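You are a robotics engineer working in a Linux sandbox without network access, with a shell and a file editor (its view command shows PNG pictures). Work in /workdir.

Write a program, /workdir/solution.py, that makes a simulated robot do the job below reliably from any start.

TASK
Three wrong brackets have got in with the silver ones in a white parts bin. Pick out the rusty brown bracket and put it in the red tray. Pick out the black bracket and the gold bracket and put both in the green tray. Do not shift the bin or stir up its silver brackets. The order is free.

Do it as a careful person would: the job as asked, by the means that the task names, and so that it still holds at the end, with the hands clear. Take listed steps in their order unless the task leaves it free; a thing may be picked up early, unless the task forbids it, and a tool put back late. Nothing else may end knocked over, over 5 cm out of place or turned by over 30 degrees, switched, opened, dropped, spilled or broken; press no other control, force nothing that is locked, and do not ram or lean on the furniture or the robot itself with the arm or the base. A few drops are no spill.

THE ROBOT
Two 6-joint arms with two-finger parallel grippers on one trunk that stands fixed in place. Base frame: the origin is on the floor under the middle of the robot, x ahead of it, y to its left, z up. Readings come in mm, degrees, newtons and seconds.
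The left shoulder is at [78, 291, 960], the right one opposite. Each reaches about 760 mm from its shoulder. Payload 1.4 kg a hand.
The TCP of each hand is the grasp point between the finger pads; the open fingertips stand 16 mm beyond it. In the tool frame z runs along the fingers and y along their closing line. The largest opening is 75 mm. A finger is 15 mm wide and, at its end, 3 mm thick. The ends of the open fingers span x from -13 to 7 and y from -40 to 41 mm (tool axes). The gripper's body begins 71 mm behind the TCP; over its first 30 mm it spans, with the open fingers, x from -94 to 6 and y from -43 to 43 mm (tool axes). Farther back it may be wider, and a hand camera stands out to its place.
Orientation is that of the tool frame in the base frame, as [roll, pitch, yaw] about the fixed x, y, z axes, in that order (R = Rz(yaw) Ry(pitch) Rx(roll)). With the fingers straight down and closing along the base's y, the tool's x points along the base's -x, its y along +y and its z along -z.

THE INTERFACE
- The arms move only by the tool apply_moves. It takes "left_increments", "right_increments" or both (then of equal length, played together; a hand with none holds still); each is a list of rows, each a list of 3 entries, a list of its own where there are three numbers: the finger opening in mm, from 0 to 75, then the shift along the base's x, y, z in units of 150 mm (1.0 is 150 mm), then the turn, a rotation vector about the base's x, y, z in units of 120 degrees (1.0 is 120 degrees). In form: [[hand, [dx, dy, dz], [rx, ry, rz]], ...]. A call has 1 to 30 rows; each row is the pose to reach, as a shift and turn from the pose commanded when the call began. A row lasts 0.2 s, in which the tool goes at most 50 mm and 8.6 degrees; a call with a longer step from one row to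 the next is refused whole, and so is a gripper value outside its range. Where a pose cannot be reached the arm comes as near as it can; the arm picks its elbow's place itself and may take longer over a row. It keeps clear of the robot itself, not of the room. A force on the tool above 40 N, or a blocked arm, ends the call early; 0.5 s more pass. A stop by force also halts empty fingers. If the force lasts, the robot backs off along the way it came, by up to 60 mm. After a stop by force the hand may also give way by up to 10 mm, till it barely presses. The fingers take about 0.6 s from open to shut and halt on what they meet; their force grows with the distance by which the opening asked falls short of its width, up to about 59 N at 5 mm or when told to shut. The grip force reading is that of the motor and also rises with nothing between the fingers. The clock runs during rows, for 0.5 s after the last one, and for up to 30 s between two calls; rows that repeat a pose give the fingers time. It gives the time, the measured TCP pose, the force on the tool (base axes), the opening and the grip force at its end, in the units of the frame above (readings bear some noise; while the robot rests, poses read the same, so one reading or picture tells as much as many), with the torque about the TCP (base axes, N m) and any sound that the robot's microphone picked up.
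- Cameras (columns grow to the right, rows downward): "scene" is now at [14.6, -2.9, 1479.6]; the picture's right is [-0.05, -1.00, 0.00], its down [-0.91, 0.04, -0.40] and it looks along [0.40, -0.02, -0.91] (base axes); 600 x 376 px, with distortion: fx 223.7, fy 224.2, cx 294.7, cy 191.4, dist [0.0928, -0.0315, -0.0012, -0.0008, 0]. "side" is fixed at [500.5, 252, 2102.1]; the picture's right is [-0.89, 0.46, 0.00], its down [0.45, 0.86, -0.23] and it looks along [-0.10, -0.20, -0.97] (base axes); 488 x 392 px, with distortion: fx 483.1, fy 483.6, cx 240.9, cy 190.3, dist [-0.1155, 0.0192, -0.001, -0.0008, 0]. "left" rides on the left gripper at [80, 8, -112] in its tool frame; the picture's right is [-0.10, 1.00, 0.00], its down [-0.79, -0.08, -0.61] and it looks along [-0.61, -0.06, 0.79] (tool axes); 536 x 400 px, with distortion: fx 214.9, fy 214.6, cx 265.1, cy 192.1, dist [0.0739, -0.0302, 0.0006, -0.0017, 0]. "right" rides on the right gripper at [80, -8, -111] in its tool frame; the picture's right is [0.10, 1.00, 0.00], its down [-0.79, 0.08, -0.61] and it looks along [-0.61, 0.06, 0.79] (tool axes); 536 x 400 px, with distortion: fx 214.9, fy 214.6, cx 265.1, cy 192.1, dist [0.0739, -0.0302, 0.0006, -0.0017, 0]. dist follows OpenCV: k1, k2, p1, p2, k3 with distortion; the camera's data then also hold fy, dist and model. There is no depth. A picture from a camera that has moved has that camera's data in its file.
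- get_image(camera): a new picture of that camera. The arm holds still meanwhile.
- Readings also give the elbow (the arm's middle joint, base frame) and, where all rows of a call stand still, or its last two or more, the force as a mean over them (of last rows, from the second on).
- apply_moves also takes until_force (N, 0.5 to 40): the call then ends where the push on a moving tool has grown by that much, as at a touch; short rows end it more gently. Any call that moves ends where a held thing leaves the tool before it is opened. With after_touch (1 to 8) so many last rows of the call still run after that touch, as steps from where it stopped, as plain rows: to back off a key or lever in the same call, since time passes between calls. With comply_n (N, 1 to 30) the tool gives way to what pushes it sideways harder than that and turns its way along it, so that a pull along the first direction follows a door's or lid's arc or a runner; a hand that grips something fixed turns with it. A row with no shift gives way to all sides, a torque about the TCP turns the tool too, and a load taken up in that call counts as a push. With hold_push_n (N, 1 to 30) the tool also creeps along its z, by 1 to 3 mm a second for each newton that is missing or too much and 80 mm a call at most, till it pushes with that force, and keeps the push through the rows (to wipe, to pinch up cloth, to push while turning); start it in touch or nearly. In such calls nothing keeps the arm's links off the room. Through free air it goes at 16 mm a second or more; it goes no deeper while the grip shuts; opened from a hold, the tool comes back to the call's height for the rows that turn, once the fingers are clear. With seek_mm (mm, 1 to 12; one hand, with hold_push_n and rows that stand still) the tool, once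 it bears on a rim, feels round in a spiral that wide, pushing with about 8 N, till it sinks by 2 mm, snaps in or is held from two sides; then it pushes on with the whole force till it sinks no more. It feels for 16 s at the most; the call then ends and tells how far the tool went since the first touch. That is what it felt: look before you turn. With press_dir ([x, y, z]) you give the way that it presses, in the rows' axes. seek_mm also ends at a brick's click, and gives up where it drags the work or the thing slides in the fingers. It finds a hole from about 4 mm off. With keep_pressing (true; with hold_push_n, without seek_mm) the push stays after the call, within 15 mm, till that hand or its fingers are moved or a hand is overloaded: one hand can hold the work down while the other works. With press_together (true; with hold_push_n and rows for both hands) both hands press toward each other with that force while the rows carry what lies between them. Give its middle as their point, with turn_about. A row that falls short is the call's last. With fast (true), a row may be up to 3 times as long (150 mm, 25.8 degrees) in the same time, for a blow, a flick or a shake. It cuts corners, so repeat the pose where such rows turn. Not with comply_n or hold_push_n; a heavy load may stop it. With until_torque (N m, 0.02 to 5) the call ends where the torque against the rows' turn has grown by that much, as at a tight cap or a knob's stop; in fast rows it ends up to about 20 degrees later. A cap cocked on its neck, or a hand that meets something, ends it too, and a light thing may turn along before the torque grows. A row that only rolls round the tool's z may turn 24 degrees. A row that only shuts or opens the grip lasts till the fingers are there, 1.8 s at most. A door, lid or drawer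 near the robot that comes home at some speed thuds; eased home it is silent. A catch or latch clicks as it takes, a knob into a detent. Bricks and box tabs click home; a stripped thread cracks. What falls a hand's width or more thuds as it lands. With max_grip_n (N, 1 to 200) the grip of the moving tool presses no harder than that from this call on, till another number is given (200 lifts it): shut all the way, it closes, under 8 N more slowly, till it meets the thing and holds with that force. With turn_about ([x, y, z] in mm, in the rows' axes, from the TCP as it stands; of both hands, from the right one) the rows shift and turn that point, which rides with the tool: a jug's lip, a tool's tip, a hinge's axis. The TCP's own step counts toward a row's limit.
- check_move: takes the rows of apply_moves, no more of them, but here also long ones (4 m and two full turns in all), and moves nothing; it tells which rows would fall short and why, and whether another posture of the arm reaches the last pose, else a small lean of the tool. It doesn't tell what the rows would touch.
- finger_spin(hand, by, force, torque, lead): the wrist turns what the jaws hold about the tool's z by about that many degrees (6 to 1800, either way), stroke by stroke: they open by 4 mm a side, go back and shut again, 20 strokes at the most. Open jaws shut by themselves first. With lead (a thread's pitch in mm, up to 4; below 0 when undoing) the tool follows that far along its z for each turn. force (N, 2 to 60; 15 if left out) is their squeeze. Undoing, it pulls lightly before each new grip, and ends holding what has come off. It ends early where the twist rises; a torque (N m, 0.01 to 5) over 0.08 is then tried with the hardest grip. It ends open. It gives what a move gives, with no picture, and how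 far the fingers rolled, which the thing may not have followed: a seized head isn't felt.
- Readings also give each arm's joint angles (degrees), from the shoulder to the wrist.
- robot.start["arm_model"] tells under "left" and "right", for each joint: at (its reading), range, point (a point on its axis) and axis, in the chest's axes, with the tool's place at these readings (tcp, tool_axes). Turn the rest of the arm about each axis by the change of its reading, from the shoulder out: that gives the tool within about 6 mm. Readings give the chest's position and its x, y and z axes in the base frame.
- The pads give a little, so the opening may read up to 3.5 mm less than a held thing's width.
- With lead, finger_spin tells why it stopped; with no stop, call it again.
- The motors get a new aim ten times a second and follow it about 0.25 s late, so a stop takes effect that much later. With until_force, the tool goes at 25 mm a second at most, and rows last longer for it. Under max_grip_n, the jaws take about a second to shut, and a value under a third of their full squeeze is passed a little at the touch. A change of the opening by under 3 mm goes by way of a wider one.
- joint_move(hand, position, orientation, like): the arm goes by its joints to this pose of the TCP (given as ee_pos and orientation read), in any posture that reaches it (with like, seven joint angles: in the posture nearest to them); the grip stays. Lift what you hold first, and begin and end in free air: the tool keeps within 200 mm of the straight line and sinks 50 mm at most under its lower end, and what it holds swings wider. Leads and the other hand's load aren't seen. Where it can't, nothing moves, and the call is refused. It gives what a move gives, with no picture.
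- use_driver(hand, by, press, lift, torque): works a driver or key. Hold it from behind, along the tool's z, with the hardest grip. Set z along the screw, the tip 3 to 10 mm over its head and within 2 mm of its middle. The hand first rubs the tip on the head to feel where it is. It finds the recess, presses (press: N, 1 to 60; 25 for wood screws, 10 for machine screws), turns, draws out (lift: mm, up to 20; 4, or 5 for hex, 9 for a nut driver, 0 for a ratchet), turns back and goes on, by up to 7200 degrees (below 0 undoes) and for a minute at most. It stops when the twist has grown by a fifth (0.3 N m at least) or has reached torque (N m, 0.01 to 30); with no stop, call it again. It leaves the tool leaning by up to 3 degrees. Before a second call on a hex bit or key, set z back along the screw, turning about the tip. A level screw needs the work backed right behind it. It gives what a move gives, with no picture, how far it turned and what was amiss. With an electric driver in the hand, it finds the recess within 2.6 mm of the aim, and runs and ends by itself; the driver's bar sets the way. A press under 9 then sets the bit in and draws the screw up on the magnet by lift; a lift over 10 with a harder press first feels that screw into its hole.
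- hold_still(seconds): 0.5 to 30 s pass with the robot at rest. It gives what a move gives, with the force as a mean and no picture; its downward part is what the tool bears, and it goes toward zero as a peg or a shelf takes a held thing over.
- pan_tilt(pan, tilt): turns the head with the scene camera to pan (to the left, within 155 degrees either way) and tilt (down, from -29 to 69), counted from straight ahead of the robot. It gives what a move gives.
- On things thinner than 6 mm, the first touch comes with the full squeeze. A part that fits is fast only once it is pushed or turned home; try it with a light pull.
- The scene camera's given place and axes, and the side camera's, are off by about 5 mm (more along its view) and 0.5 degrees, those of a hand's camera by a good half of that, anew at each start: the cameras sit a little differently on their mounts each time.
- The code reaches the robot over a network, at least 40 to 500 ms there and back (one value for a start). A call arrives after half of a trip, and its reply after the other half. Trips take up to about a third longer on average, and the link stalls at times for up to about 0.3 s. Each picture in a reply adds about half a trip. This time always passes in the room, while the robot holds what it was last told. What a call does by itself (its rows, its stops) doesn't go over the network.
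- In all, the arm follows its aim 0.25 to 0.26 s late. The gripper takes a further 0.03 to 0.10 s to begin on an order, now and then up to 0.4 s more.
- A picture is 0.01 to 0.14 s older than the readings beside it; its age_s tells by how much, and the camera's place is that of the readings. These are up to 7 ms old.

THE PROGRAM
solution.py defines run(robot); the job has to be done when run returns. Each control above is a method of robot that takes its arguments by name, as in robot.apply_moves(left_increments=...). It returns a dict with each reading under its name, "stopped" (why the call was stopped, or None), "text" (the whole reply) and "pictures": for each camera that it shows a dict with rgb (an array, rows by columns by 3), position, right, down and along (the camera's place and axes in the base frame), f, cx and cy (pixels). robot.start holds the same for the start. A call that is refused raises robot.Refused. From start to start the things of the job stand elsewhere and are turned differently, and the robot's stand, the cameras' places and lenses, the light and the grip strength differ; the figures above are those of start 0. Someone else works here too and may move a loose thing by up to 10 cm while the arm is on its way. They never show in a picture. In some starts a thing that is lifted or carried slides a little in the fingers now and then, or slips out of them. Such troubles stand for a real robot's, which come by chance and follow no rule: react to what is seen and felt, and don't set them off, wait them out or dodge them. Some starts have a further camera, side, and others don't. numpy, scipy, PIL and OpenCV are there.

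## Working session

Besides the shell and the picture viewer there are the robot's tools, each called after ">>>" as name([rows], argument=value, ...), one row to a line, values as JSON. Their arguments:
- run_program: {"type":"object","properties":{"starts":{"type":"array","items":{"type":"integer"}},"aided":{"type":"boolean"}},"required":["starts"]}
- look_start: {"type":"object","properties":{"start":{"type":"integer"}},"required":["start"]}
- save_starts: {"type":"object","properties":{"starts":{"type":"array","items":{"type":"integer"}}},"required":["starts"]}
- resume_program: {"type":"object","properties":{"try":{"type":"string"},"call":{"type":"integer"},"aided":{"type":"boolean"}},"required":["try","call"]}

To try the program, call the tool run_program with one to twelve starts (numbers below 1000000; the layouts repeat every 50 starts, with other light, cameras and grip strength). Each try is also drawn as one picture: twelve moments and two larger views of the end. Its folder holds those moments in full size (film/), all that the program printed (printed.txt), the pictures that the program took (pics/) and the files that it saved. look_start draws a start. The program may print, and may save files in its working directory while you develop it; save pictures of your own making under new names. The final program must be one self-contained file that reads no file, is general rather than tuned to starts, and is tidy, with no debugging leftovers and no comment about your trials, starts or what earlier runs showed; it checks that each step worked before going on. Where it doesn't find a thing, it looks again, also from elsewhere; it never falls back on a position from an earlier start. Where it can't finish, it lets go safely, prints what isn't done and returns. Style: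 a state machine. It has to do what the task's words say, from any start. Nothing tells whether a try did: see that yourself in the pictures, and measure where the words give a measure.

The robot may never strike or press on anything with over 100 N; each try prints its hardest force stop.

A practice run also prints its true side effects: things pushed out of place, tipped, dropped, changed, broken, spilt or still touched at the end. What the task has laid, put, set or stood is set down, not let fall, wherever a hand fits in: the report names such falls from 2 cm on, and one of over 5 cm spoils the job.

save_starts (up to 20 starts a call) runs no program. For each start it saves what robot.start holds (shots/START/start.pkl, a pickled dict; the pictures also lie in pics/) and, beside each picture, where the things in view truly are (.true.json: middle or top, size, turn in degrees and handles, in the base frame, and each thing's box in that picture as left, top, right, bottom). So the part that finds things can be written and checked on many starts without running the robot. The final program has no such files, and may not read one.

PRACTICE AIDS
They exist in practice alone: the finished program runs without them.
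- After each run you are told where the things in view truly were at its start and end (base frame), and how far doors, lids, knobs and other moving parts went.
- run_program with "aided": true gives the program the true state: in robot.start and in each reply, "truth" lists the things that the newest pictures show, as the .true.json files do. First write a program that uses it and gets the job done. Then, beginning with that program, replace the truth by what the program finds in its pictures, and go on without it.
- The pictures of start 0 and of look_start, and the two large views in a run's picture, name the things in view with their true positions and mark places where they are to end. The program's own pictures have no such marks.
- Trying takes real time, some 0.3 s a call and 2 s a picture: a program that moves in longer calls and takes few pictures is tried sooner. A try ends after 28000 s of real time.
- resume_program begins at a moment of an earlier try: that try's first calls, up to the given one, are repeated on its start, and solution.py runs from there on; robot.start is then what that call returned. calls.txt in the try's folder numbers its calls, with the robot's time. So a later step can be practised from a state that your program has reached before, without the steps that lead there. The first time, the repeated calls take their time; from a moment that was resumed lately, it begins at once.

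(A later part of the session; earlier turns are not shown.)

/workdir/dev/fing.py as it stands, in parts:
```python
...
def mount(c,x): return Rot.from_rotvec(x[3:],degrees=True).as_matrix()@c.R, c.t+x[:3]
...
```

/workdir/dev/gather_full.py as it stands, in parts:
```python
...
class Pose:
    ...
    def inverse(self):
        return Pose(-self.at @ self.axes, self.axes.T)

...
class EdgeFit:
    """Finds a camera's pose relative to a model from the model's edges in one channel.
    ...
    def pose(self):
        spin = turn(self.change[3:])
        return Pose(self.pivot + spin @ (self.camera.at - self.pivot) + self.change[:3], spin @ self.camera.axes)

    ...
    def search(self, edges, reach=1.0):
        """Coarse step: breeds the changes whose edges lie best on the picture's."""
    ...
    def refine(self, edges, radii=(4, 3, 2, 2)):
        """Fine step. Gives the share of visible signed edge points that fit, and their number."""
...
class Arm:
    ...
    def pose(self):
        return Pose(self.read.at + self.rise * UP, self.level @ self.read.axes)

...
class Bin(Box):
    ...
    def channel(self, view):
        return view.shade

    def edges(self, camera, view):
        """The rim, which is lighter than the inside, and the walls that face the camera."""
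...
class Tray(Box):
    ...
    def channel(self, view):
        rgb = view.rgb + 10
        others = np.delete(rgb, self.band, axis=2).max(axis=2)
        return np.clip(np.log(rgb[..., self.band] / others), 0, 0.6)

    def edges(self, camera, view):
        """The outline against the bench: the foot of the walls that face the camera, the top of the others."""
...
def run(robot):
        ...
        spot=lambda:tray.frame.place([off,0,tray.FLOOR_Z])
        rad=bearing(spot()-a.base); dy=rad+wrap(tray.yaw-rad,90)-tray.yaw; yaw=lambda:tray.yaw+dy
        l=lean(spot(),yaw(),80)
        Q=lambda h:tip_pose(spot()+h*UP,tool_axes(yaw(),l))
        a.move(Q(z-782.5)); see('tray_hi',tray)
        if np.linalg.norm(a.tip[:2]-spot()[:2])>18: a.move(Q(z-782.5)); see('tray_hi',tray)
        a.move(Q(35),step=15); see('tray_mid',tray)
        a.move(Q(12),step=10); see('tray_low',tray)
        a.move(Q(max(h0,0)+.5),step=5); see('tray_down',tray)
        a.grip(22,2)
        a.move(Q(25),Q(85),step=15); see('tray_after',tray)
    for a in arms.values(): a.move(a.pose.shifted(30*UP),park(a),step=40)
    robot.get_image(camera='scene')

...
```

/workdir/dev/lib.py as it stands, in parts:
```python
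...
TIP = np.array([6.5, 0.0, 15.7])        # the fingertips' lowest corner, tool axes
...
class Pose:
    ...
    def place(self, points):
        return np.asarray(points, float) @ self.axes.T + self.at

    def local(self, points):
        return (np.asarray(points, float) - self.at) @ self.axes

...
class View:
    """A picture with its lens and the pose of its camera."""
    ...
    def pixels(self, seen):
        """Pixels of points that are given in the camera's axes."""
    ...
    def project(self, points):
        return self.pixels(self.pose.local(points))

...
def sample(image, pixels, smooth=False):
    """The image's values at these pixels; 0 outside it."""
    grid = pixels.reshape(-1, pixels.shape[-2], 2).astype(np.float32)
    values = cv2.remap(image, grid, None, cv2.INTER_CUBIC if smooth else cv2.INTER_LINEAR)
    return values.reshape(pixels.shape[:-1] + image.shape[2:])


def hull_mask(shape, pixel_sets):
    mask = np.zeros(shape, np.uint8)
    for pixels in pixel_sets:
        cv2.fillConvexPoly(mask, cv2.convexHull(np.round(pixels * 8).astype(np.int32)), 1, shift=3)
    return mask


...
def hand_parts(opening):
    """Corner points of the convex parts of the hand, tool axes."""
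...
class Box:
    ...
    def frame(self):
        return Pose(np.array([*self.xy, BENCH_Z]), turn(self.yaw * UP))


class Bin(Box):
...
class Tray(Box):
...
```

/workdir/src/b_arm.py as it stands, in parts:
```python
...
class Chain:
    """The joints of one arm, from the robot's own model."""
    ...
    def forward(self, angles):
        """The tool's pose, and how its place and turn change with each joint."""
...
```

View /workdir/dev/m.png

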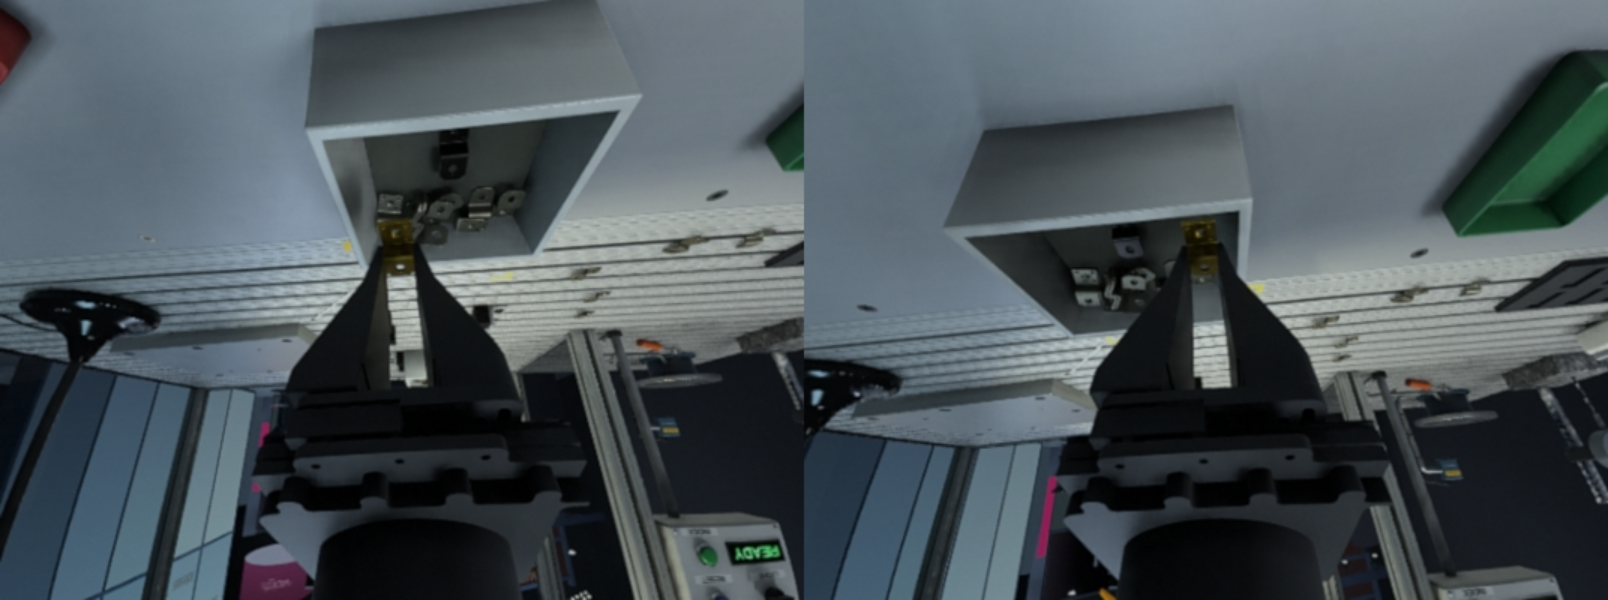

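```bash
cd /workdir; cat src/a_core.py src/b_arm.py src/c_box.py > dev/lib.py; cat > dev/t1.py <<'E'
import pickle,sys,glob
sys.path.insert(0,'dev')
from lib import *
np.set_printoptions(suppress=True,precision=1,linewidth=200)
log,notes=pickle.load(open('runs/008_start10/log.pkl','rb'))
c=Chain(log[0][2],'left')
for q in ([36.0, 67.4, 23.4, 68.7, 106.3, 27.4],[29.9, 54.2, 47.1, 57.2, 103.5, 22.9],[4.5, 53.5, 48.4, 63.6, 94.4, 1.8]):
    p=c.forward(np.array(q))[0]; print(p.at,Rotation.from_matrix(p.axes).as_euler('xyz',degrees=True))
print(log[0][2]['arm_model']['left'])
# true minus read, for all pictures with a held bracket
for run in sorted(glob.glob('runs/008_*'))+['runs/007_start0']:
    log,notes=pickle.load(open(run+'/log.pkl','rb'))
    for n in notes:
        if n['tag'] in('grip','lift','tray_hi'):
            s=n['side']; j=n['i']
            while log[j][0]=='get_image': j-=1
            r=log[j][2]; T=[t for t in log[n['i']][2]['truth'] if 'bracket' in t['name'] and 'steel' not in t['name']]
            at=np.array(r[s+'_ee_pos']); 
            if not T: continue
            t=min(T,key=lambda t:np.linalg.norm(at-t['centre']))
            if r[s+'_joint angles'][3]<45: print(run[9:],s[0],n['tag'],np.array(r[s+'_joint angles'])[[0,1,3,4,5,6]],t['centre']-at)
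E
python dev/t1.py
```

```text
[526.5  -5.2 880.2] [175.4  25.6 173.3]
[536.   51.9 887.4] [176.4  25.  174.8]
[561.3 272.  882. ] [176.1  14.6 177.3]
{'at': [40.33, 10.27, 0.0, 82.68, 87.09, 89.64, 40.21], 'range': [[-148.0, 173.0], [-88.0, 118.0], [0.0, 0.0], [2.0, 175.0], [-88.0, 88.0], [2.0, 178.0], [-118.0, 118.0]], 'point': [[60.0, 300.0, -40.9], [75.2, 287.0, 0.0], [75.2, 287.0, 0.0], [111.1, 256.6, 259.8], [300.0, 96.2, 307.1], [330.1, 70.7, 233.1], [299.8, 96.1, 197.8]], 'axis': [[0.0, 0.0, -1.0], [0.6472, 0.7624, 0.0], [0.0, 0.0, 0.0], [0.6472, 0.7624, 0.0], [0.6472, 0.7624, 0.0], [0.7624, -0.6472, -0.0007], [0.0046, 0.0043, 1.0]], 'slides': [False, False, False, False, False, False, False], 'tcp': [255.2, 95.7, 67.0], 'tool_axes': [[-1.0, 0.002, 0.0045], [0.002, 1.0, -0.0043], [-0.0046, -0.0043, -1.0]]}
start1 r lift [ 49.8  59.8  37.   67.5 110.5  46.1] [ -1.5   7.2 -11.2]
start10 l grip [ 36.1  63.5  40.6  54.6 106.8  27.4] [ -2.5  -0.8 -15.4]
start10 l lift [ 36.   67.4  23.4  68.7 106.3  27.4] [ -2.3  -2.  -12.1]
start2 r lift [35.  62.4 30.8 76.  97.4 30.7] [ -2.6   4.2 -13.2]
start27 r lift [ 49.2  57.4  42.6  53.1 117.   47. ] [  6.3  -5.2 -19.8]
start3 r lift [ 50.6  56.8  42.   63.  110.6  46.5] [  2.   -2.1 -16.5]
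start5 r lift [ 40.3  57.7  44.   49.6 110.2  32.9] [  2.9   1.2 -13.5]
start5 l lift [ 35.1  59.5  37.1  60.8 104.   35.3] [  2.    0.1 -15.3]
start5 l tray_hi [  8.3  58.9  39.6  53.5  75.1 -22.1] [  3.3  -4.4 -12.9]
start5 l lift [ 32.2  56.3  42.6  60.1 101.2  32.5] [  1.6   1.9 -14.1]
start5 l tray_hi [  9.2  59.4  41.7  42.2  72.6 -19.1] [  4.3  -3.  -13.5]
start8 l lift [ 35.   56.4  42.7  56.4 101.9  32.7] [  2.    2.1 -16.5]
start0 r lift [ 44.4  55.1  43.1  68.5 100.5  40.6] [  0.1  -8.4 -18.3]
```

```bash
cd /workdir; python - <<'E'
import pickle,numpy as np
log,notes=pickle.load(open('runs/008_start10/log.pkl','rb'))
rows=log[51][1]['left_increments']
open('solution.py','w').write(f'''
rows={rows!r}
import numpy as np
def run(robot):
    def show(r):
        p=robot.get_image(camera='left')
        t=[t for t in p['truth'] if 'yellow' in t['name']][0]
        print(r['clock'],r['left_ee_pos'],r['left_joint angles'],r['left_orientation'],r['left_contact_force'],(np.array(t['centre'])-r['left_ee_pos']).round(1),t['tilt'])
    show(robot.hold_still(seconds=0.5))
    show(robot.apply_moves(left_increments=rows[:2]))
    show(robot.hold_still(seconds=0.5))
    show(robot.hold_still(seconds=1))
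    show(robot.hold_still(seconds=3))
    show(robot.apply_moves(left_increments=[[0,[0,0,0.03],[0,0,0]]]))
    show(robot.apply_moves(left_increments=[[0,[0,0,0.03],[0,0,0]]]))
    show(robot.apply_moves(left_increments=[[0,[0,-0.1,0.03],[0,0,0]]]))
    show(robot.hold_still(seconds=3))
''')
E
```

```text
(no output)
```

>>> resume_program(try="008_start10", call=50, aided=true)

```text
start 10: the program ran to its end; ended at 77 s after 18 calls; force stops 0; side effects: gold bracket is still touched; picture: runs/011_start10/film.png
truly, at the start (base frame, mm): black bracket middle [526.0, 20.0, 824.0], turned 0.0 degrees; pass tray middle [536.0, 272.0, 794.0], turned 178.0 degrees; yellow zinc bracket middle [526.0, -7.0, 824.0], turned 0.0 degrees; rusty bracket middle [526.0, 47.0, 824.0], turned 0.0 degrees; reject tray middle [466.0, -232.0, 794.0], turned 113.0 degrees; white parts bin middle [550.0, 20.0, 813.0], turned -90.0 degrees; steel bracket middle [574.0, -19.0, 826.0], turned -13.0 degrees; steel bracket middle [572.0, 1.0, 829.0], turned 153.0 degrees; steel bracket middle [573.0, -2.0, 829.0], turned 153.0 degrees; steel bracket middle [567.0, 12.0, 824.0], turned 117.0 degrees; steel bracket middle [575.0, 12.0, 827.0], turned 165.0 degrees; steel bracket middle [574.0, 57.0, 824.0], turned -179.0 degrees; steel bracket middle [592.0, 3.0, 831.0], turned 85.0 degrees; steel bracket middle [578.0, 41.0, 824.0], turned 177.0 degrees; steel bracket middle [585.0, 26.0, 826.0], turned -93.0 degrees
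truly, at the end (base frame, mm): black bracket middle [526.0, 20.0, 824.0], turned 0.0 degrees; pass tray middle [536.0, 272.0, 794.0], turned 178.0 degrees; yellow zinc bracket middle [533.0, 36.0, 892.0], turned 1.0 degrees; rusty bracket middle [470.0, -232.0, 789.0], turned 23.0 degrees; reject tray middle [466.0, -232.0, 794.0], turned 113.0 degrees; steel bracket middle [567.0, 12.0, 824.0], turned 118.0 degrees; steel bracket middle [575.0, 12.0, 827.0], turned 165.0 degrees; steel bracket middle [577.0, 41.0, 824.0], turned 177.0 degrees; steel bracket middle [572.0, 1.0, 829.0], turned 153.0 degrees; steel bracket middle [574.0, 57.0, 824.0], turned -179.0 degrees; steel bracket middle [573.0, -2.0, 829.0], turned 153.0 degrees; steel bracket middle [585.0, 26.0, 826.0], turned -93.0 degrees; steel bracket middle [592.0, 3.0, 831.0], turned 85.0 degrees; white parts bin middle [550.0, 20.0, 813.0], turned -90.0 degrees; steel bracket middle [574.0, -19.0, 826.0], turned -13.0 degrees; steel bracket middle [577.0, -18.0, 824.0], turned -11.0 degrees
62.2 [525.5, -5.3, 880.0] [36.0, 67.7, 0.0, 22.8, 69.2, 106.3, 27.5] [175.4, 25.4, 173.3] [3.5, -3.1, 0.4] [ -4.5   1.3 -16. ] 2
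63.4 [536.7, 50.1, 884.2] [30.0, 54.2, 0.0, 47.8, 56.2, 103.3, 22.9] [176.7, 25.2, 174.8] [-3.6, 3.1, -1.7] [-22.7   9.9 -38.2] 5
64.7 [532.5, 53.0, 888.3] [29.9, 53.3, 0.0, 48.5, 57.0, 103.3, 22.9] [176.4, 24.6, 174.7] [-10.1, 6.0, -2.9] [ -3.5  -2.  -13.3] 2
66.5 [532.6, 52.9, 888.4] [29.9, 53.3, 0.0, 48.4, 57.0, 103.3, 22.9] [176.4, 24.7, 174.7] [-10.2, 6.0, -2.4] [ -2.6  -1.9 -13.4] 2
70.3 [532.8, 52.8, 888.5] [29.9, 53.4, 0.0, 48.4, 57.0, 103.3, 22.9] [176.4, 24.7, 174.7] [-9.2, 5.8, -2.3] [ -2.8  -1.8 -13.5] 2
71.3 [532.8, 51.6, 892.7] [30.1, 54.1, 0.0, 46.0, 59.0, 103.3, 22.9] [176.3, 24.4, 174.5] [-11.8, 7.9, -3.0] [ -2.8  -0.6 -13.7] 2
72.3 [533.4, 51.9, 897.3] [30.0, 54.3, 0.0, 44.5, 60.1, 103.3, 22.9] [176.3, 24.5, 174.6] [-6.7, 4.6, -1.7] [ -3.4  -1.9 -14.3] 2
73.3 [535.4, 37.4, 904.9] [31.2, 59.3, 0.0, 33.4, 66.3, 103.4, 23.8] [176.6, 24.5, 174.3] [-3.3, 3.2, -0.1] [ -1.4  -1.4 -11.9] 2
77.1 [536.1, 36.3, 906.3] [31.2, 59.3, 0.0, 33.2, 66.3, 103.4, 23.8] [176.8, 24.7, 174.4] [3.3, -1.4, 1.7] [ -3.1  -0.3 -14.3] 2
```

```bash
cd /workdir; cat > dev/t2.py <<'E'
import pickle,sys,glob
sys.path.insert(0,'dev')
from lib import *
np.set_printoptions(suppress=True,precision=1,linewidth=200)
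for run in sorted(glob.glob('runs/008_*')):
    log,notes=pickle.load(open(run+'/log.pkl','rb'))
    line=''
    for n in notes:
        if n['tag'] in('grip','lift','tray_hi','tray_mid','tray_low'):
            s=n['side']; j=n['i']
            while log[j][0]=='get_image': j-=1
            r=log[j][2]; T=[t for t in log[n['i']][2]['truth'] if 'bracket' in t['name'] and 'steel' not in t['name']]
            at=np.array(r[s+'_ee_pos']); ax=Rotation.from_euler('xyz',r[s+'_orientation'],degrees=True).as_matrix()
            at=at+ax@TIP
            if not T: continue
            t=min(T,key=lambda t:np.linalg.norm(at-t['centre']))
            if n['tag']=='grip': print(line); line=run[14:]+s[0]
            line+=' |%s e%3d %3d %3d %3d'%(n['tag'][-3:],r[s+'_joint angles'][3],*np.round(t['centre']-at))
    print(line)
E
python dev/t2.py | grep .
```

```text
1r |rip e 49  -3   8   5 |ift e 37  -2   8   6 |_hi e 61   1   3   6 |mid e 59   1   3   6 |low e 66   2   2   5
1l |rip e 86   1  21  -6 |ift e 79   1  20  -6 |_hi e 97  -3  -2  -1 |mid e105  -4   1  -2 |low e105  -4   1  -1
1l |rip e 92  -1  18  -4 |ift e 84  -1  19  -6 |_hi e 90  -3   1  -2 |mid e 96  -5   3   0 |low e100  -5   3  -1
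10r |rip e 56   1  -3   2 |ift e 46   1  -2   1 |_hi e 88   2  -1   2 |mid e 90   1   0   3 |low e 95   2  -2   3
10l |rip e 40  -4  -2   2 |ift e 23  -3  -3   5 |_hi e 48   0  -3   5 |mid e 54   0  -3   5 |low e 56   0  -3   5
10l |rip e 57  -3  -1   4 |ift e 47  -4  -3   3 |_hi e 73  -1  -3   5 |mid e 68   0   0   5 |low e 74   0  -1   5
15l |rip e 80   0  10  -1 |ift e 73   1  10  -3 |_hi e 47   4  14  -5 |mid e 49   5  15  -5 |low e 52   4  15  -5
15l |rip e 68   1  13  -2 |ift e 60   1  12  -3 |_hi e 56  -1   1  -2 |mid e 53  -1   2  -1 |low e 63  -2   3  -3
15l |rip e 75  -1  11  -1 |ift e 67   0  11  -2 |_hi e 50  -2   0   0 |mid e 42  -4   1   1 |low e 53  -3  -1   0
2r |rip e 45   0   5   5 |ift e 30   0   5   4 |_hi e 72  -1   3   6 |mid e 76  -1   3   6 |low e 80   0   1   6
2l |rip e 60   6  23 -12 |ift e 50   5  22 -13 |_hi e 71  -3   9  -4 |mid e 68  -2  11  -3 |low e 76  -2  11  -5
2l |rip e 59   5  22  -8 |ift e 49   5  22 -10 |_hi e 55  -3   8  -5 |mid e 61  -2  12  -4 |low e 63  -2  12  -5
27r |rip e 53   3  -8  -3 |ift e 42   2  -6  -3 |_hi e 88   2  -2   3 |mid e 85   2  -3   3 |low e 91   2  -3   3
27l |rip e 66   2   4   3 |ift e 57   1   3   1 |_hi e101  -3   0   3 |mid e103  -2   0   4 |low e108  -2   0   4
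27l |rip e 72   0   3   3 |ift e 63   1   3   2 |_hi e107  -3   2   4 |mid e115  -2   2   4 |low e117  -2   3   4
28l |rip e145   2  -1   3 |ift e138   2  -1   3 |_hi e 89  -2   3   2 |mid e 96  -2   4   2 |low e 98  -2   4   2
28l |rip e138   3   1   5 |ift e131   3   1   4 |_hi e127   9  -4   0 |mid e134  11  -5   0 |low e136  11  -5   0
28l |rip e142   2  -1   5 |ift e134   1   0   4 |_hi e142   4  -4   3 |_hi e142   4  -3   3 |mid e142   4  -3   3 |low e142   4  -3   3
3r |rip e 52   0  -2   0 |ift e 42   1  -2   0 |_hi e104   0   0   3 |mid e108   1  -1   4 |low e111   1  -1   3
3l |rip e 84   1  10   0 |ift e 77   1  10   0 |_hi e 93   0  -3  -1 |mid e100   0  -1   0 |low e101   0  -2   0
3l |rip e 90   0   9   2 |ift e 82   0   9   0 |_hi e103   1  -3   1 |mid e108   1  -2   1 |low e111   0  -2   1
39r |rip e130   0  -1   5 |ift e124  -1  -1   3 |_hi e130   4   6   2 |mid e132   4   6   3 |low e136   5   6   3
39r |rip e139  -1   1   3 |ift e132  -1   0   3 |_hi e 88   1  -5   2 |mid e 92   1  -5   2 |low e 96  -1  -3   2
39r |rip e135  -1   0   4 |ift e128  -1   1   4 |_hi e 77   1  -5   2 |mid e 83   1  -6   2 |low e 85   0  -6   2
5r |rip e 54   0   0   4 |ift e 44  -1   1   3 |_hi e 90   0   2   4 |mid e 92   1   0   4 |low e 96   0   1   5
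5l |rip e 49   2   2   3 |ift e 37   1   1   2 |_hi e 39   1  -2   4 |mid e 43   2   1   3 |low e 50   1   1   2
5l |rip e 53   1   4   3 |ift e 42   1   3   3 |_hi e 41   0   0   3 |mid e 51   1   2   3 |low e 50   0   3   3
8r |rip e 54   0  -3   1 |ift e 46   0  -3   0 |_hi e 83   0  -1   3 |mid e 90   0  -3   5 |low e 92   1  -4   4
8l |rip e 53   2   5   0 |ift e 42   1   3   0 |_hi e 80  -1   1   2 |mid e 89  -1   0   3 |low e 90   0   3   2
8l |rip e 57   2   3   2 |ift e 46   3   3   1 |_hi e 91   0   0   1 |mid e 96   0   1   2 |low e 99   0   1   2
```

```bash
cd /workdir; cat > dev/data.py <<'E'
import pickle,sys,glob
sys.path.insert(0,'dev')
from lib import *
np.set_printoptions(suppress=True,precision=1,linewidth=200)
def views(runs,tags):
    for run in runs:
        log,notes=pickle.load(open(run+'/log.pkl','rb'))
        for n in notes:
            if n['tag'] in tags and n.get('ok',True):
                r=log[n['i']][2]; v=View(r['pictures'][n['side']])
                tool=Pose(*n['pose']); mount=Pose(*n['mount']); v.pose=tool@mount
                parts=[v.pixels(mount.local(p)) for p in hand_parts(n['width'])]
                v.clear-=cv2.dilate(hull_mask(v.clear.shape,parts),np.ones((3,3),np.uint8))
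                name,xy,yaw=n['box']
                b=Bin('bin') if name=='bin' else Tray(name,int(name=='pass tray'))
                b.xy,b.yaw=xy,yaw
                yield run,n,v,b,{t['name']:t for t in r['truth']}
RUNS=sorted(glob.glob('runs/008_*'))+['runs/007_start0']
def tile(ims,w,path='dev/m.png'):
    ims=list(ims)
    while len(ims)%w: ims.append(ims[0]*0)
    cv2.imwrite(path,np.vstack([np.hstack(ims[i:i+w]) for i in range(0,len(ims),w)]))
E
cat > dev/t3.py <<'E'
from data import *
ims=[]
for run,n,v,b,T in views(RUNS,['calib']):
    g=np.stack(np.meshgrid(np.linspace(65,-65,260),np.linspace(65,-65,260),indexing='ij'),-1)
    P=b.frame.place(np.dstack([g,np.full(g.shape[:2],44.5)]))
    im=sample(v.rgb,v.project(P),True).clip(0,255).astype(np.uint8)[:,:,::-1].copy()
    cv2.putText(im,run[14:]+n['side'][0],(3,15),0,0.5,(0,255,255),1); ims.append(im)
tile(ims,6)
E
python dev/t3.py
```

```text
(no output)
```

View /workdir/dev/m.png

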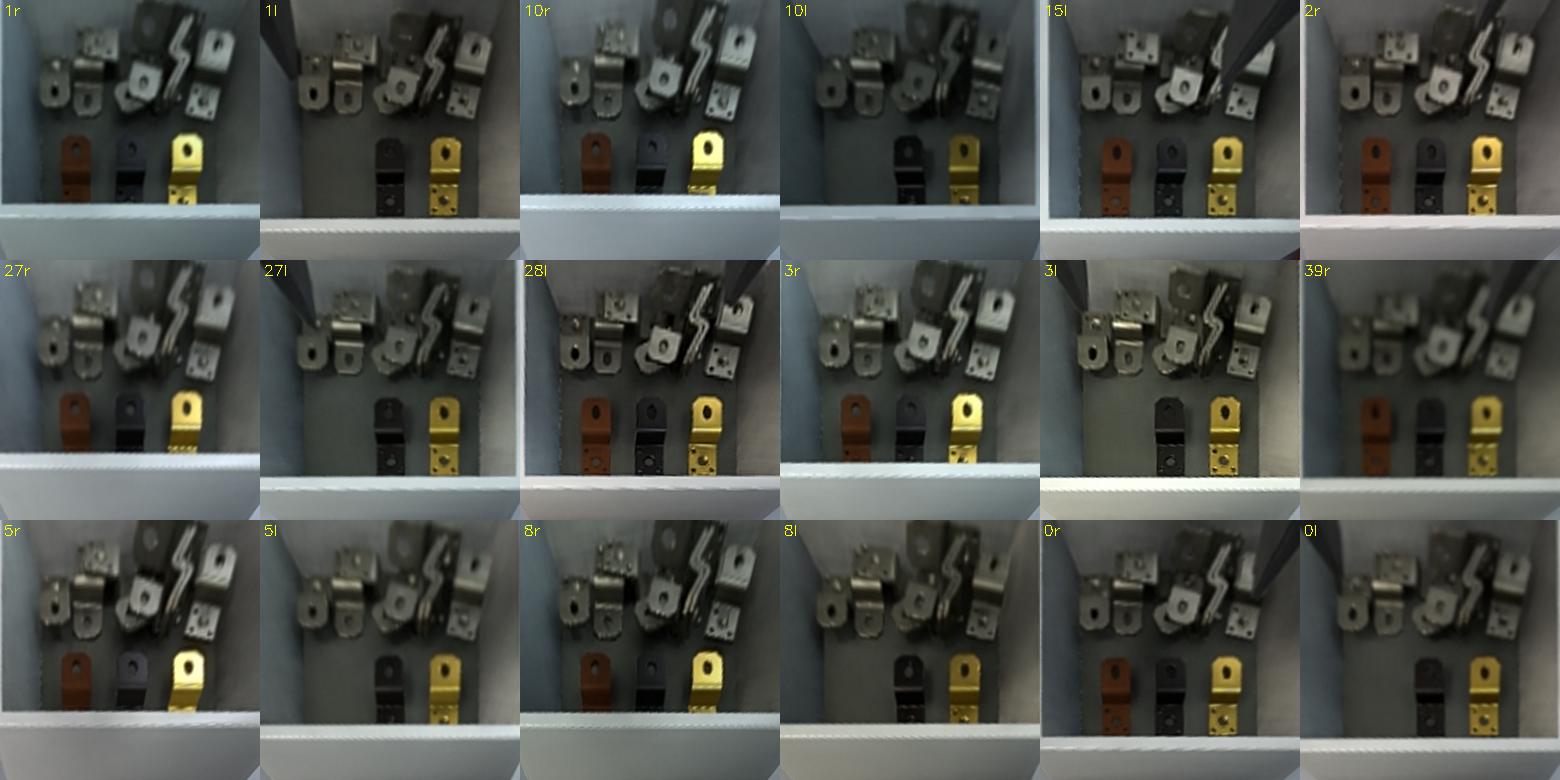

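```bash
cd /workdir; cat > dev/t4.py <<'E'
from data import *
def rect(u0,u1,v0,v1,w0,w1=None,n=8):
    w1=w0 if w1 is None else w1
    a,b=np.meshgrid(np.linspace(0,1,n),np.linspace(0,1,n)); a=a.ravel(); b=b.ravel()
    return np.c_[u0+a*(u1-u0),v0+b*(v1-v0),w0+a*(w1-w0)]
def col(v,P):
    c=np.log(sample(v.rgb,v.project(P)[None])[0]+4)
    return np.c_[c.mean(1),c[:,0]-c[:,1],c[:,2]-c[:,1]]
for run,n,v,b,T in views(RUNS,['calib']):
    F=b.frame
    rim=np.median(col(v,F.place(rect(-58,-56,-50,50,66))),0)
    fl=np.median(col(v,F.place(rect(-5,3,-30,30,40))),0)
    s='%4s rim %5.2f %5.2f %5.2f | floor %5.2f %5.2f %5.2f'%(run[14:]+n['side'][0],*rim,*(fl-rim))
    for nm,y in (('rusty',27),('black',0),('gold',-27)):
        if nm=='rusty' and n['i']>20: s+=' | '+' '*21; continue
        up=np.median(col(v,F.place(rect(-21,-10,y-5,y+5,49))),0)-fl
        s+=' | %s %5.2f %5.2f %5.2f'%(nm[:3],*up)
    web=np.median(col(v,F.place(rect(-24.5,-24.5,-5,5,42,47))),0)-fl
    sil=col(v,F.place(rect(10,35,-35,35,46,n=30)))-fl
    s+=' web %5.2f %5.2f %5.2f'%tuple(web)+' sil B/G p50 %.2f p97 %.2f'%tuple(np.percentile(sil[:,2],[50,97]))
    print(s)
ims=[]
for run,n,v,b,T in list(views(RUNS,['calib']))[8:12]:
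    im=cv2.resize(v.rgb.astype(np.uint8)[:,:,::-1],None,fx=8,fy=8,interpolation=cv2.INTER_CUBIC)
    for y in (27,0,-27):
        for ring in ([(-17,-7,1.5),(0,-7,1.5),(0,7,1.5),(-17,7,1.5)],[(0,-7,9),(17,-7,9),(17,7,9),(0,7,9)]):
            px=(v.project(b.frame.place(np.array(ring)+[-24,y,40]))+.5)*8
            cv2.polylines(im,[px.round().astype(np.int32)],True,(0,255,0),1)
    c=((v.project(b.frame.place([-24,0,44]))+.5)*8).astype(int)
    ims.append(im[c[1]-230:c[1]+230,c[0]-400:c[0]+400])
tile(ims,2)
E
python dev/t4.py
```

```text
  1r rim  5.27 -0.11  0.02 | floor -1.43  0.03 -0.09 | rus -0.28  0.50 -0.37 | bla -0.13 -0.01  0.14 | gol  1.41  0.08 -0.47 web -1.83  0.06  0.07 sil B/G p50 -0.02 p97 0.04
  1l rim  5.27 -0.02 -0.02 | floor -1.38 -0.00 -0.08 |                       | bla -0.65  0.07  0.02 | gol  0.55  0.20 -0.76 web -2.07  0.13 -0.01 sil B/G p50 -0.04 p97 0.02
 10r rim  5.39 -0.09  0.04 | floor -1.46  0.01 -0.10 | rus -0.29  0.52 -0.36 | bla -0.07 -0.00  0.15 | gol  1.47  0.08 -0.39 web -1.70  0.04  0.03 sil B/G p50 -0.01 p97 0.04
 10l rim  5.12 -0.10  0.04 | floor -1.18 -0.00 -0.08 |                       | bla -1.20  0.03  0.02 | gol  0.09  0.22 -0.82 web -2.08  0.01  0.04 sil B/G p50 -0.06 p97 -0.01
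 15l rim  5.39 -0.04  0.00 | floor -1.44 -0.01 -0.09 | rus -0.17  0.56 -0.41 | bla -0.34  0.03  0.11 | gol  0.82  0.17 -0.70 web -1.86  0.03  0.06 sil B/G p50 -0.01 p97 0.08
  2r rim  5.39  0.02 -0.01 | floor -1.33  0.01 -0.08 | rus -0.29  0.53 -0.40 | bla -0.41  0.03  0.09 | gol  0.88  0.15 -0.67 web -2.04  0.01  0.02 sil B/G p50 -0.03 p97 0.03
 27r rim  5.38 -0.05  0.02 | floor -1.54  0.05 -0.11 | rus -0.14  0.48 -0.32 | bla -0.35 -0.02  0.15 | gol  1.30  0.11 -0.51 web -1.52  0.00  0.04 sil B/G p50 -0.01 p97 0.06
 27l rim  5.38 -0.06  0.00 | floor -1.28 -0.02 -0.08 |                       | bla -0.86  0.08  0.02 | gol  0.34  0.23 -0.80 web -2.02  0.05 -0.02 sil B/G p50 -0.05 p97 0.01
 28l rim  5.34 -0.01 -0.00 | floor -1.49  0.01 -0.08 | rus -0.11  0.54 -0.43 | bla -0.38  0.02  0.09 | gol  0.94  0.15 -0.70 web -1.58  0.04  0.01 sil B/G p50 -0.04 p97 0.02
  3r rim  5.43 -0.06 -0.00 | floor -1.46  0.05 -0.11 | rus -0.23  0.47 -0.36 | bla -0.24 -0.01  0.13 | gol  1.31  0.05 -0.48 web -1.75 -0.03 -0.01 sil B/G p50 -0.02 p97 0.04
  3l rim  5.53 -0.02 -0.05 | floor -1.25 -0.02 -0.10 |                       | bla -0.81  0.07  0.02 | gol  0.34  0.20 -0.77 web -2.23  0.07  0.01 sil B/G p50 -0.05 p97 0.01
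 39r rim  5.27 -0.03 -0.04 | floor -1.45 -0.00 -0.10 | rus -0.27  0.56 -0.44 | bla -0.58  0.03  0.07 | gol  0.75  0.17 -0.71 web -1.93 -0.02  0.04 sil B/G p50 -0.02 p97 0.03
  5r rim  5.25 -0.02  0.00 | floor -1.35  0.02 -0.12 | rus -0.24  0.51 -0.34 | bla  0.11 -0.01  0.17 | gol  1.54  0.00 -0.21 web -0.95  0.06  0.01 sil B/G p50 0.00 p97 0.07
  5l rim  5.33 -0.04 -0.01 | floor -1.16 -0.01 -0.09 |                       | bla -0.97  0.05  0.01 | gol  0.40  0.20 -0.73 web -1.52  0.08 -0.04 sil B/G p50 -0.05 p97 0.01
  8r rim  5.20 -0.06 -0.02 | floor -1.63  0.02 -0.11 | rus -0.12  0.52 -0.39 | bla -0.09 -0.01  0.15 | gol  1.53  0.12 -0.50 web -1.65  0.04  0.02 sil B/G p50 -0.02 p97 0.06
  8l rim  5.27 -0.02 -0.05 | floor -1.18  0.00 -0.09 |                       | bla -1.18  0.06  0.02 | gol  0.17  0.20 -0.74 web -2.21  0.08  0.01 sil B/G p50 -0.06 p97 0.01
  0r rim  5.27 -0.03 -0.02 | floor -1.45  0.01 -0.09 | rus -0.24  0.55 -0.42 | bla -0.56  0.05  0.10 | gol  0.87  0.17 -0.70 web -2.07  0.02  0.10 sil B/G p50 -0.03 p97 0.02
  0l rim  5.31 -0.01 -0.02 | floor -1.26 -0.01 -0.08 |                       | bla -0.80  0.09  0.03 | gol  0.39  0.21 -0.78 web -2.27  0.10 -0.04 sil B/G p50 -0.05 p97 0.00
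```

View /workdir/dev/m.png

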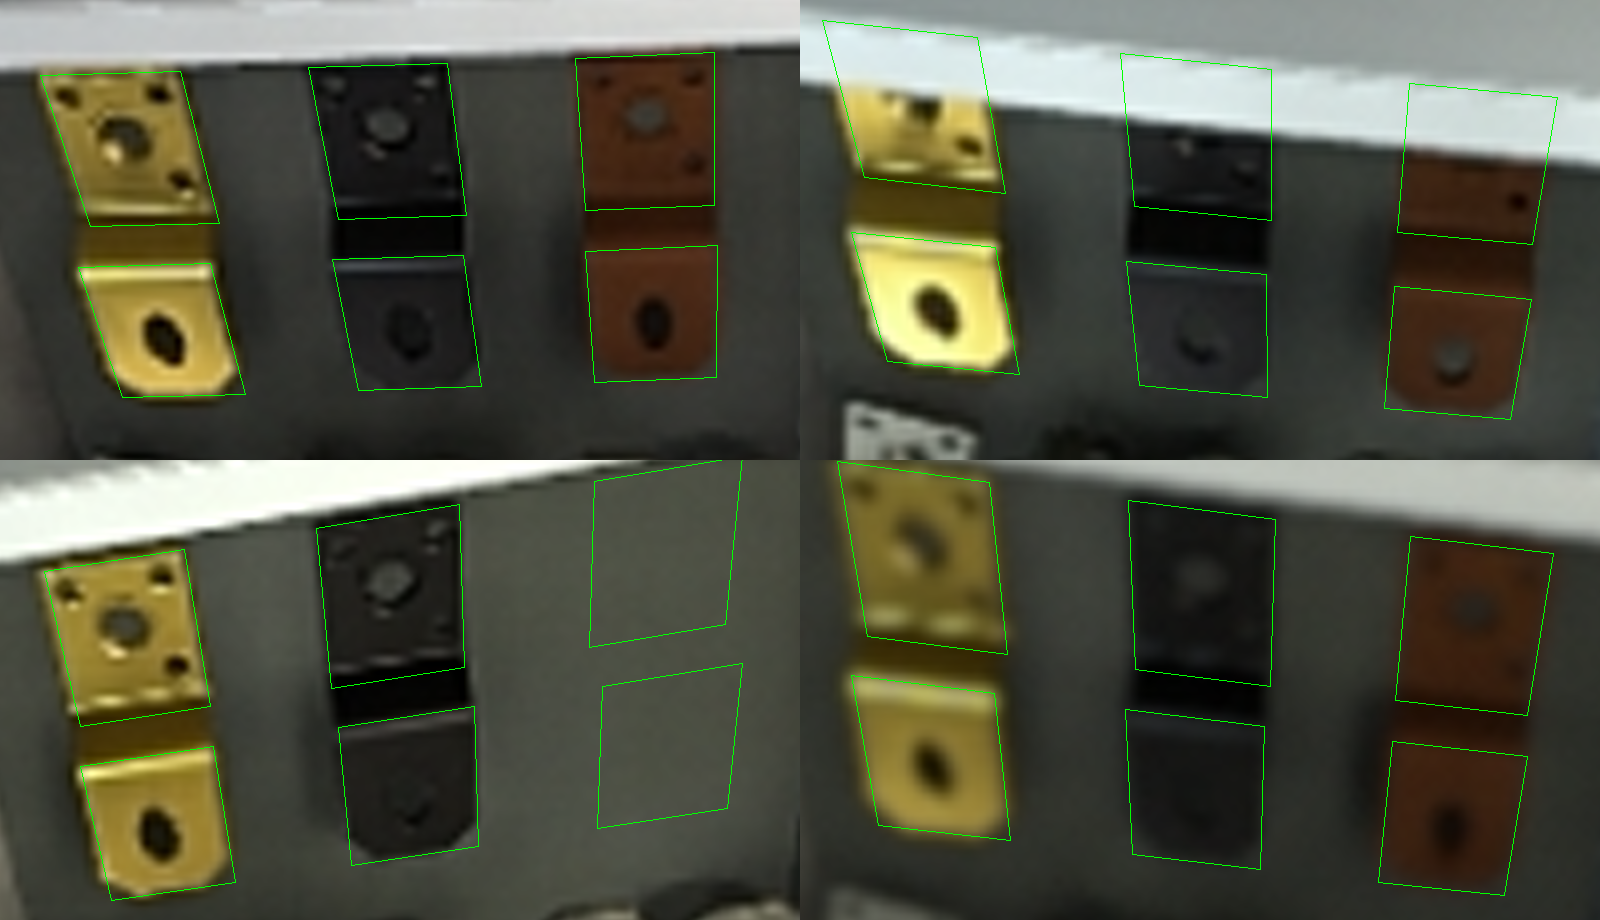

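```bash
cd /workdir; cat > dev/t5.py <<'E'
from data import *
D=[]
for run in RUNS:
    log,notes=pickle.load(open(run+'/log.pkl','rb'))
    for n in notes:
        if n['tag'] in ('tray_hi','tray_mid','tray_low','tray_down') and not (run.endswith('28') and n['i']>66):
            r=log[n['i']][2]; v=View(r['pictures'][n['side']])
            tool=Pose(*n['pose']); mount=Pose(*n['mount']); v.pose=tool@mount
            v.clear-=cv2.dilate(hull_mask(v.clear.shape,[v.pixels(mount.local(p)) for p in hand_parts(n['width'])]),np.ones((3,3),np.uint8))
            name,xy,yaw=n['box']; b=Tray(name,int(name=='pass tray')); b.xy,b.yaw=xy,yaw
            T=[t for t in r['truth'] if 'bracket' in t['name'] and 'steel' not in t['name']]
            if not T: continue
            t=min(T,key=lambda t:np.linalg.norm(tool.place(TIP)-t['centre']))
            D.append((run,n,v,b,tool,mount,t))
pickle.dump(D[::3],open('dev/trayd.pkl','wb'))
ims=[]
for run,n,v,b,tool,mount,t in D:
    if (not n['ok']) or (run.endswith(('t0','t5')) and len(ims)<6):
        im=cv2.resize(v.rgb.astype(np.uint8)[:,:,::-1],None,fx=2,fy=2,interpolation=cv2.INTER_CUBIC)
        ch=cv2.resize((b.channel(v)/0.6*255).astype(np.uint8),None,fx=2,fy=2,interpolation=cv2.INTER_CUBIC)
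        tl=b.frame.inverse()@tool
        fit=EdgeFit(v,b.channel(v),tl@mount,tl.at,np.array([9,9,5,2.5,2.5,3.5]),b.LEAST_STEP)
        fit.search(b.edges(fit.pose(),v)[::2]); fit.refine(b.edges(fit.pose(),v),(4,3)); e=b.edges(fit.pose(),v); s=fit.refine(e,(2,2))
        for p,f,m,vis in zip(v.pixels(fit.pose().local(e[:,:3])),fit.debug[1],fit.debug[2],fit.debug[3]):
            cv2.circle(im,tuple(((p+.5)*2).round().astype(int)),2,(0,255,255) if f and abs(m)<1 else (255,0,255) if vis else (255,0,0),-1)
        cv2.putText(im,'%s %s %.2f'%(run[14:],n['tag'],s[0]),(290,20),0,0.7,(0,255,255),2)
        ims.append(im[:500,280:800])
tile(ims[:9],3)
E
python dev/t5.py
```

```text
(no output)
```

View /workdir/dev/m.png

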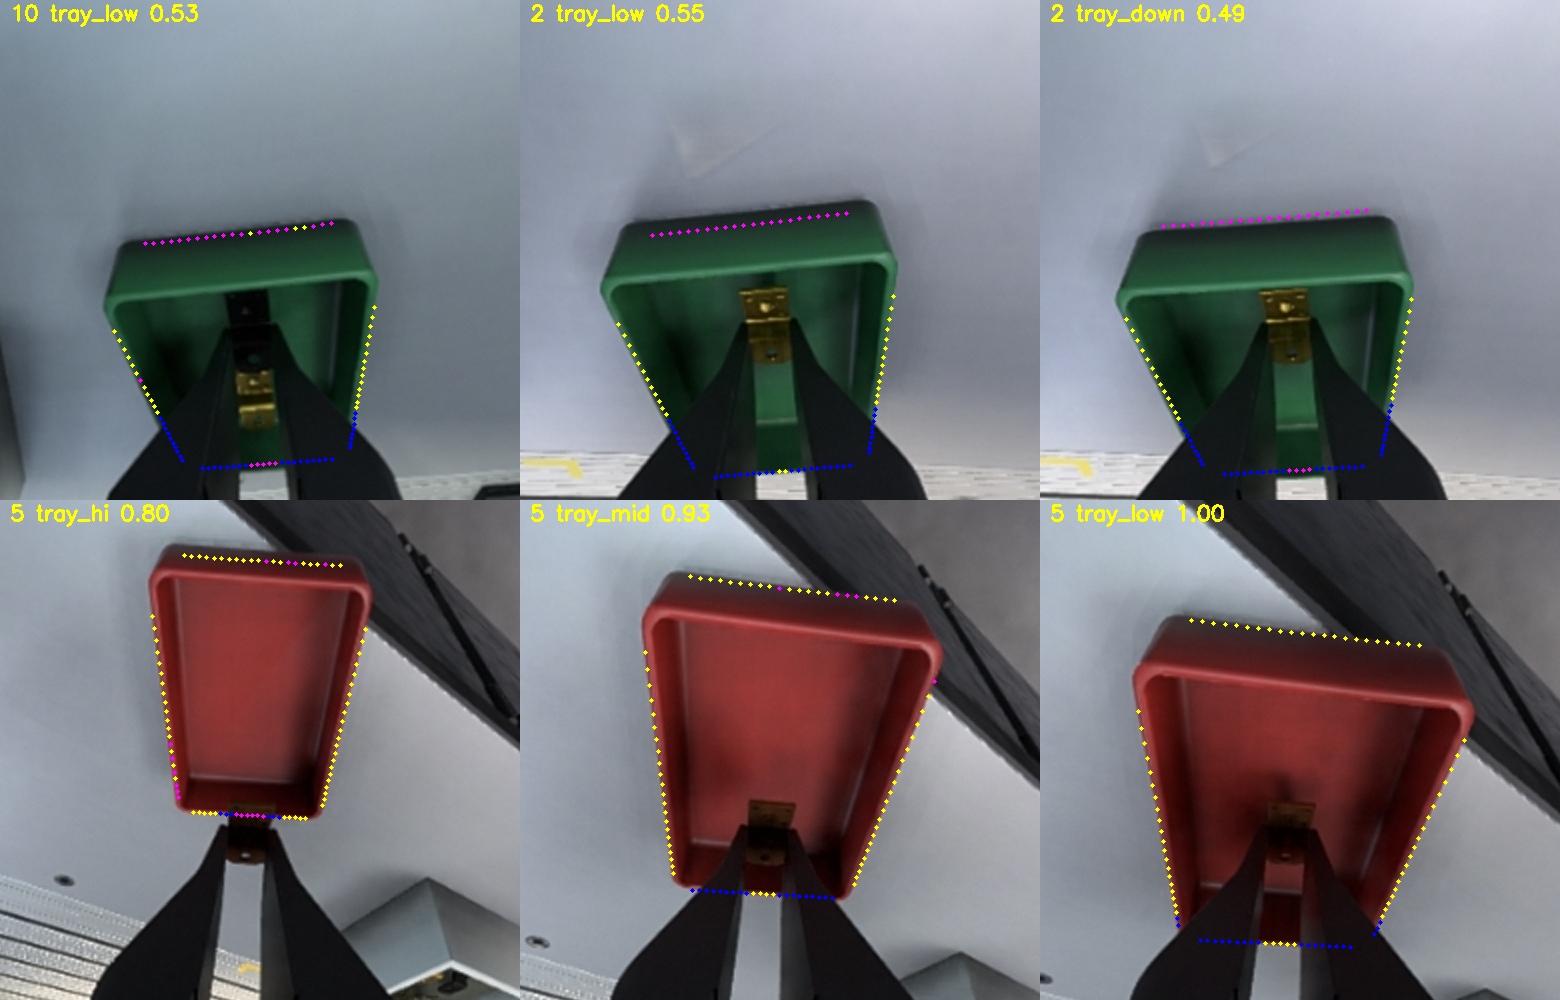

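```bash
cd /workdir; cat > dev/t6.py <<'E'
from data import *
D=pickle.load(open('dev/trayd.pkl','rb'))
def trial(foot,outer,h,mode):
    Tray.FOOT=foot; Tray.OUTER=outer; Tray.HEIGHT=h
    out=[]
    for run,n,v,b,tool,mount,t in D:
        ch=-np.log(v.rgb[...,1-b.band]+10) if mode==0 else -np.log(v.rgb[...,1-b.band]+40)*1.5 if mode==1 else -v.rgb[...,1-b.band]/100
        tl=b.frame.inverse()@tool
        fit=EdgeFit(v,ch,tl@mount,tl.at,np.array([9,9,5,2.5,2.5,3.5]),b.LEAST_STEP)
        fit.refine(b.edges(fit.pose(),v),(7,5,3)); s=fit.refine(b.edges(fit.pose(),v),(2,2))
        tip=(fit.pose()@mount.inverse()).place(TIP)
        out.append((s[0],tip[2]+780-(t['centre'][2]-2.5),n['tag']=='tray_hi',fit.debug[4]))
    o=np.array(out); hi=o[:,2]>0
    print(foot,outer,h,mode,'share med %.2f min %.2f'%(np.median(o[:,0]),o[:,0].min()),'dz hi %.1f sd %.1f lo %.1f sd %.1f'%(np.median(o[hi,1]),o[hi,1].std(),np.median(o[~hi,1]),o[~hi,1].std()),'bloom %.2f'%np.median(o[:,3]))
for mode in (0,1,2): trial((51,36),(52.5,37.5),28,mode)
for foot,outer,h in (((52,37),(52.5,37.5),28),((50,35),(52.5,37.5),28),((49,34),(52.5,37.5),27),((51,36),(52.5,37.5),27),((51,36),(52,37),27.5)): trial(foot,outer,h,1)
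E
python dev/t6.py
```

```text
(51, 36) (52.5, 37.5) 28 0 share med 0.94 min 0.51 dz hi 6.2 sd 2.8 lo 3.1 sd 1.5 bloom -0.03
(51, 36) (52.5, 37.5) 28 1 share med 0.94 min 0.42 dz hi 3.8 sd 2.8 lo 2.1 sd 1.4 bloom -0.02
(51, 36) (52.5, 37.5) 28 2 share med 0.98 min 0.35 dz hi 1.0 sd 0.9 lo 0.9 sd 1.1 bloom -0.03
(52, 37) (52.5, 37.5) 28 1 share med 0.95 min 0.46 dz hi 3.7 sd 2.7 lo 2.1 sd 1.4 bloom -0.03
(50, 35) (52.5, 37.5) 28 1 share med 0.94 min 0.45 dz hi 4.8 sd 2.7 lo 2.0 sd 1.3 bloom -0.03
(49, 34) (52.5, 37.5) 27 1 share med 0.87 min 0.43 dz hi 3.6 sd 3.0 lo 1.0 sd 1.7 bloom -0.01
(51, 36) (52.5, 37.5) 27 1 share med 0.95 min 0.43 dz hi 2.7 sd 2.7 lo 1.0 sd 1.4 bloom -0.02
(51, 36) (52, 37) 27.5 1 share med 0.95 min 0.42 dz hi 1.8 sd 2.7 lo 0.7 sd 1.3 bloom 0.01
```

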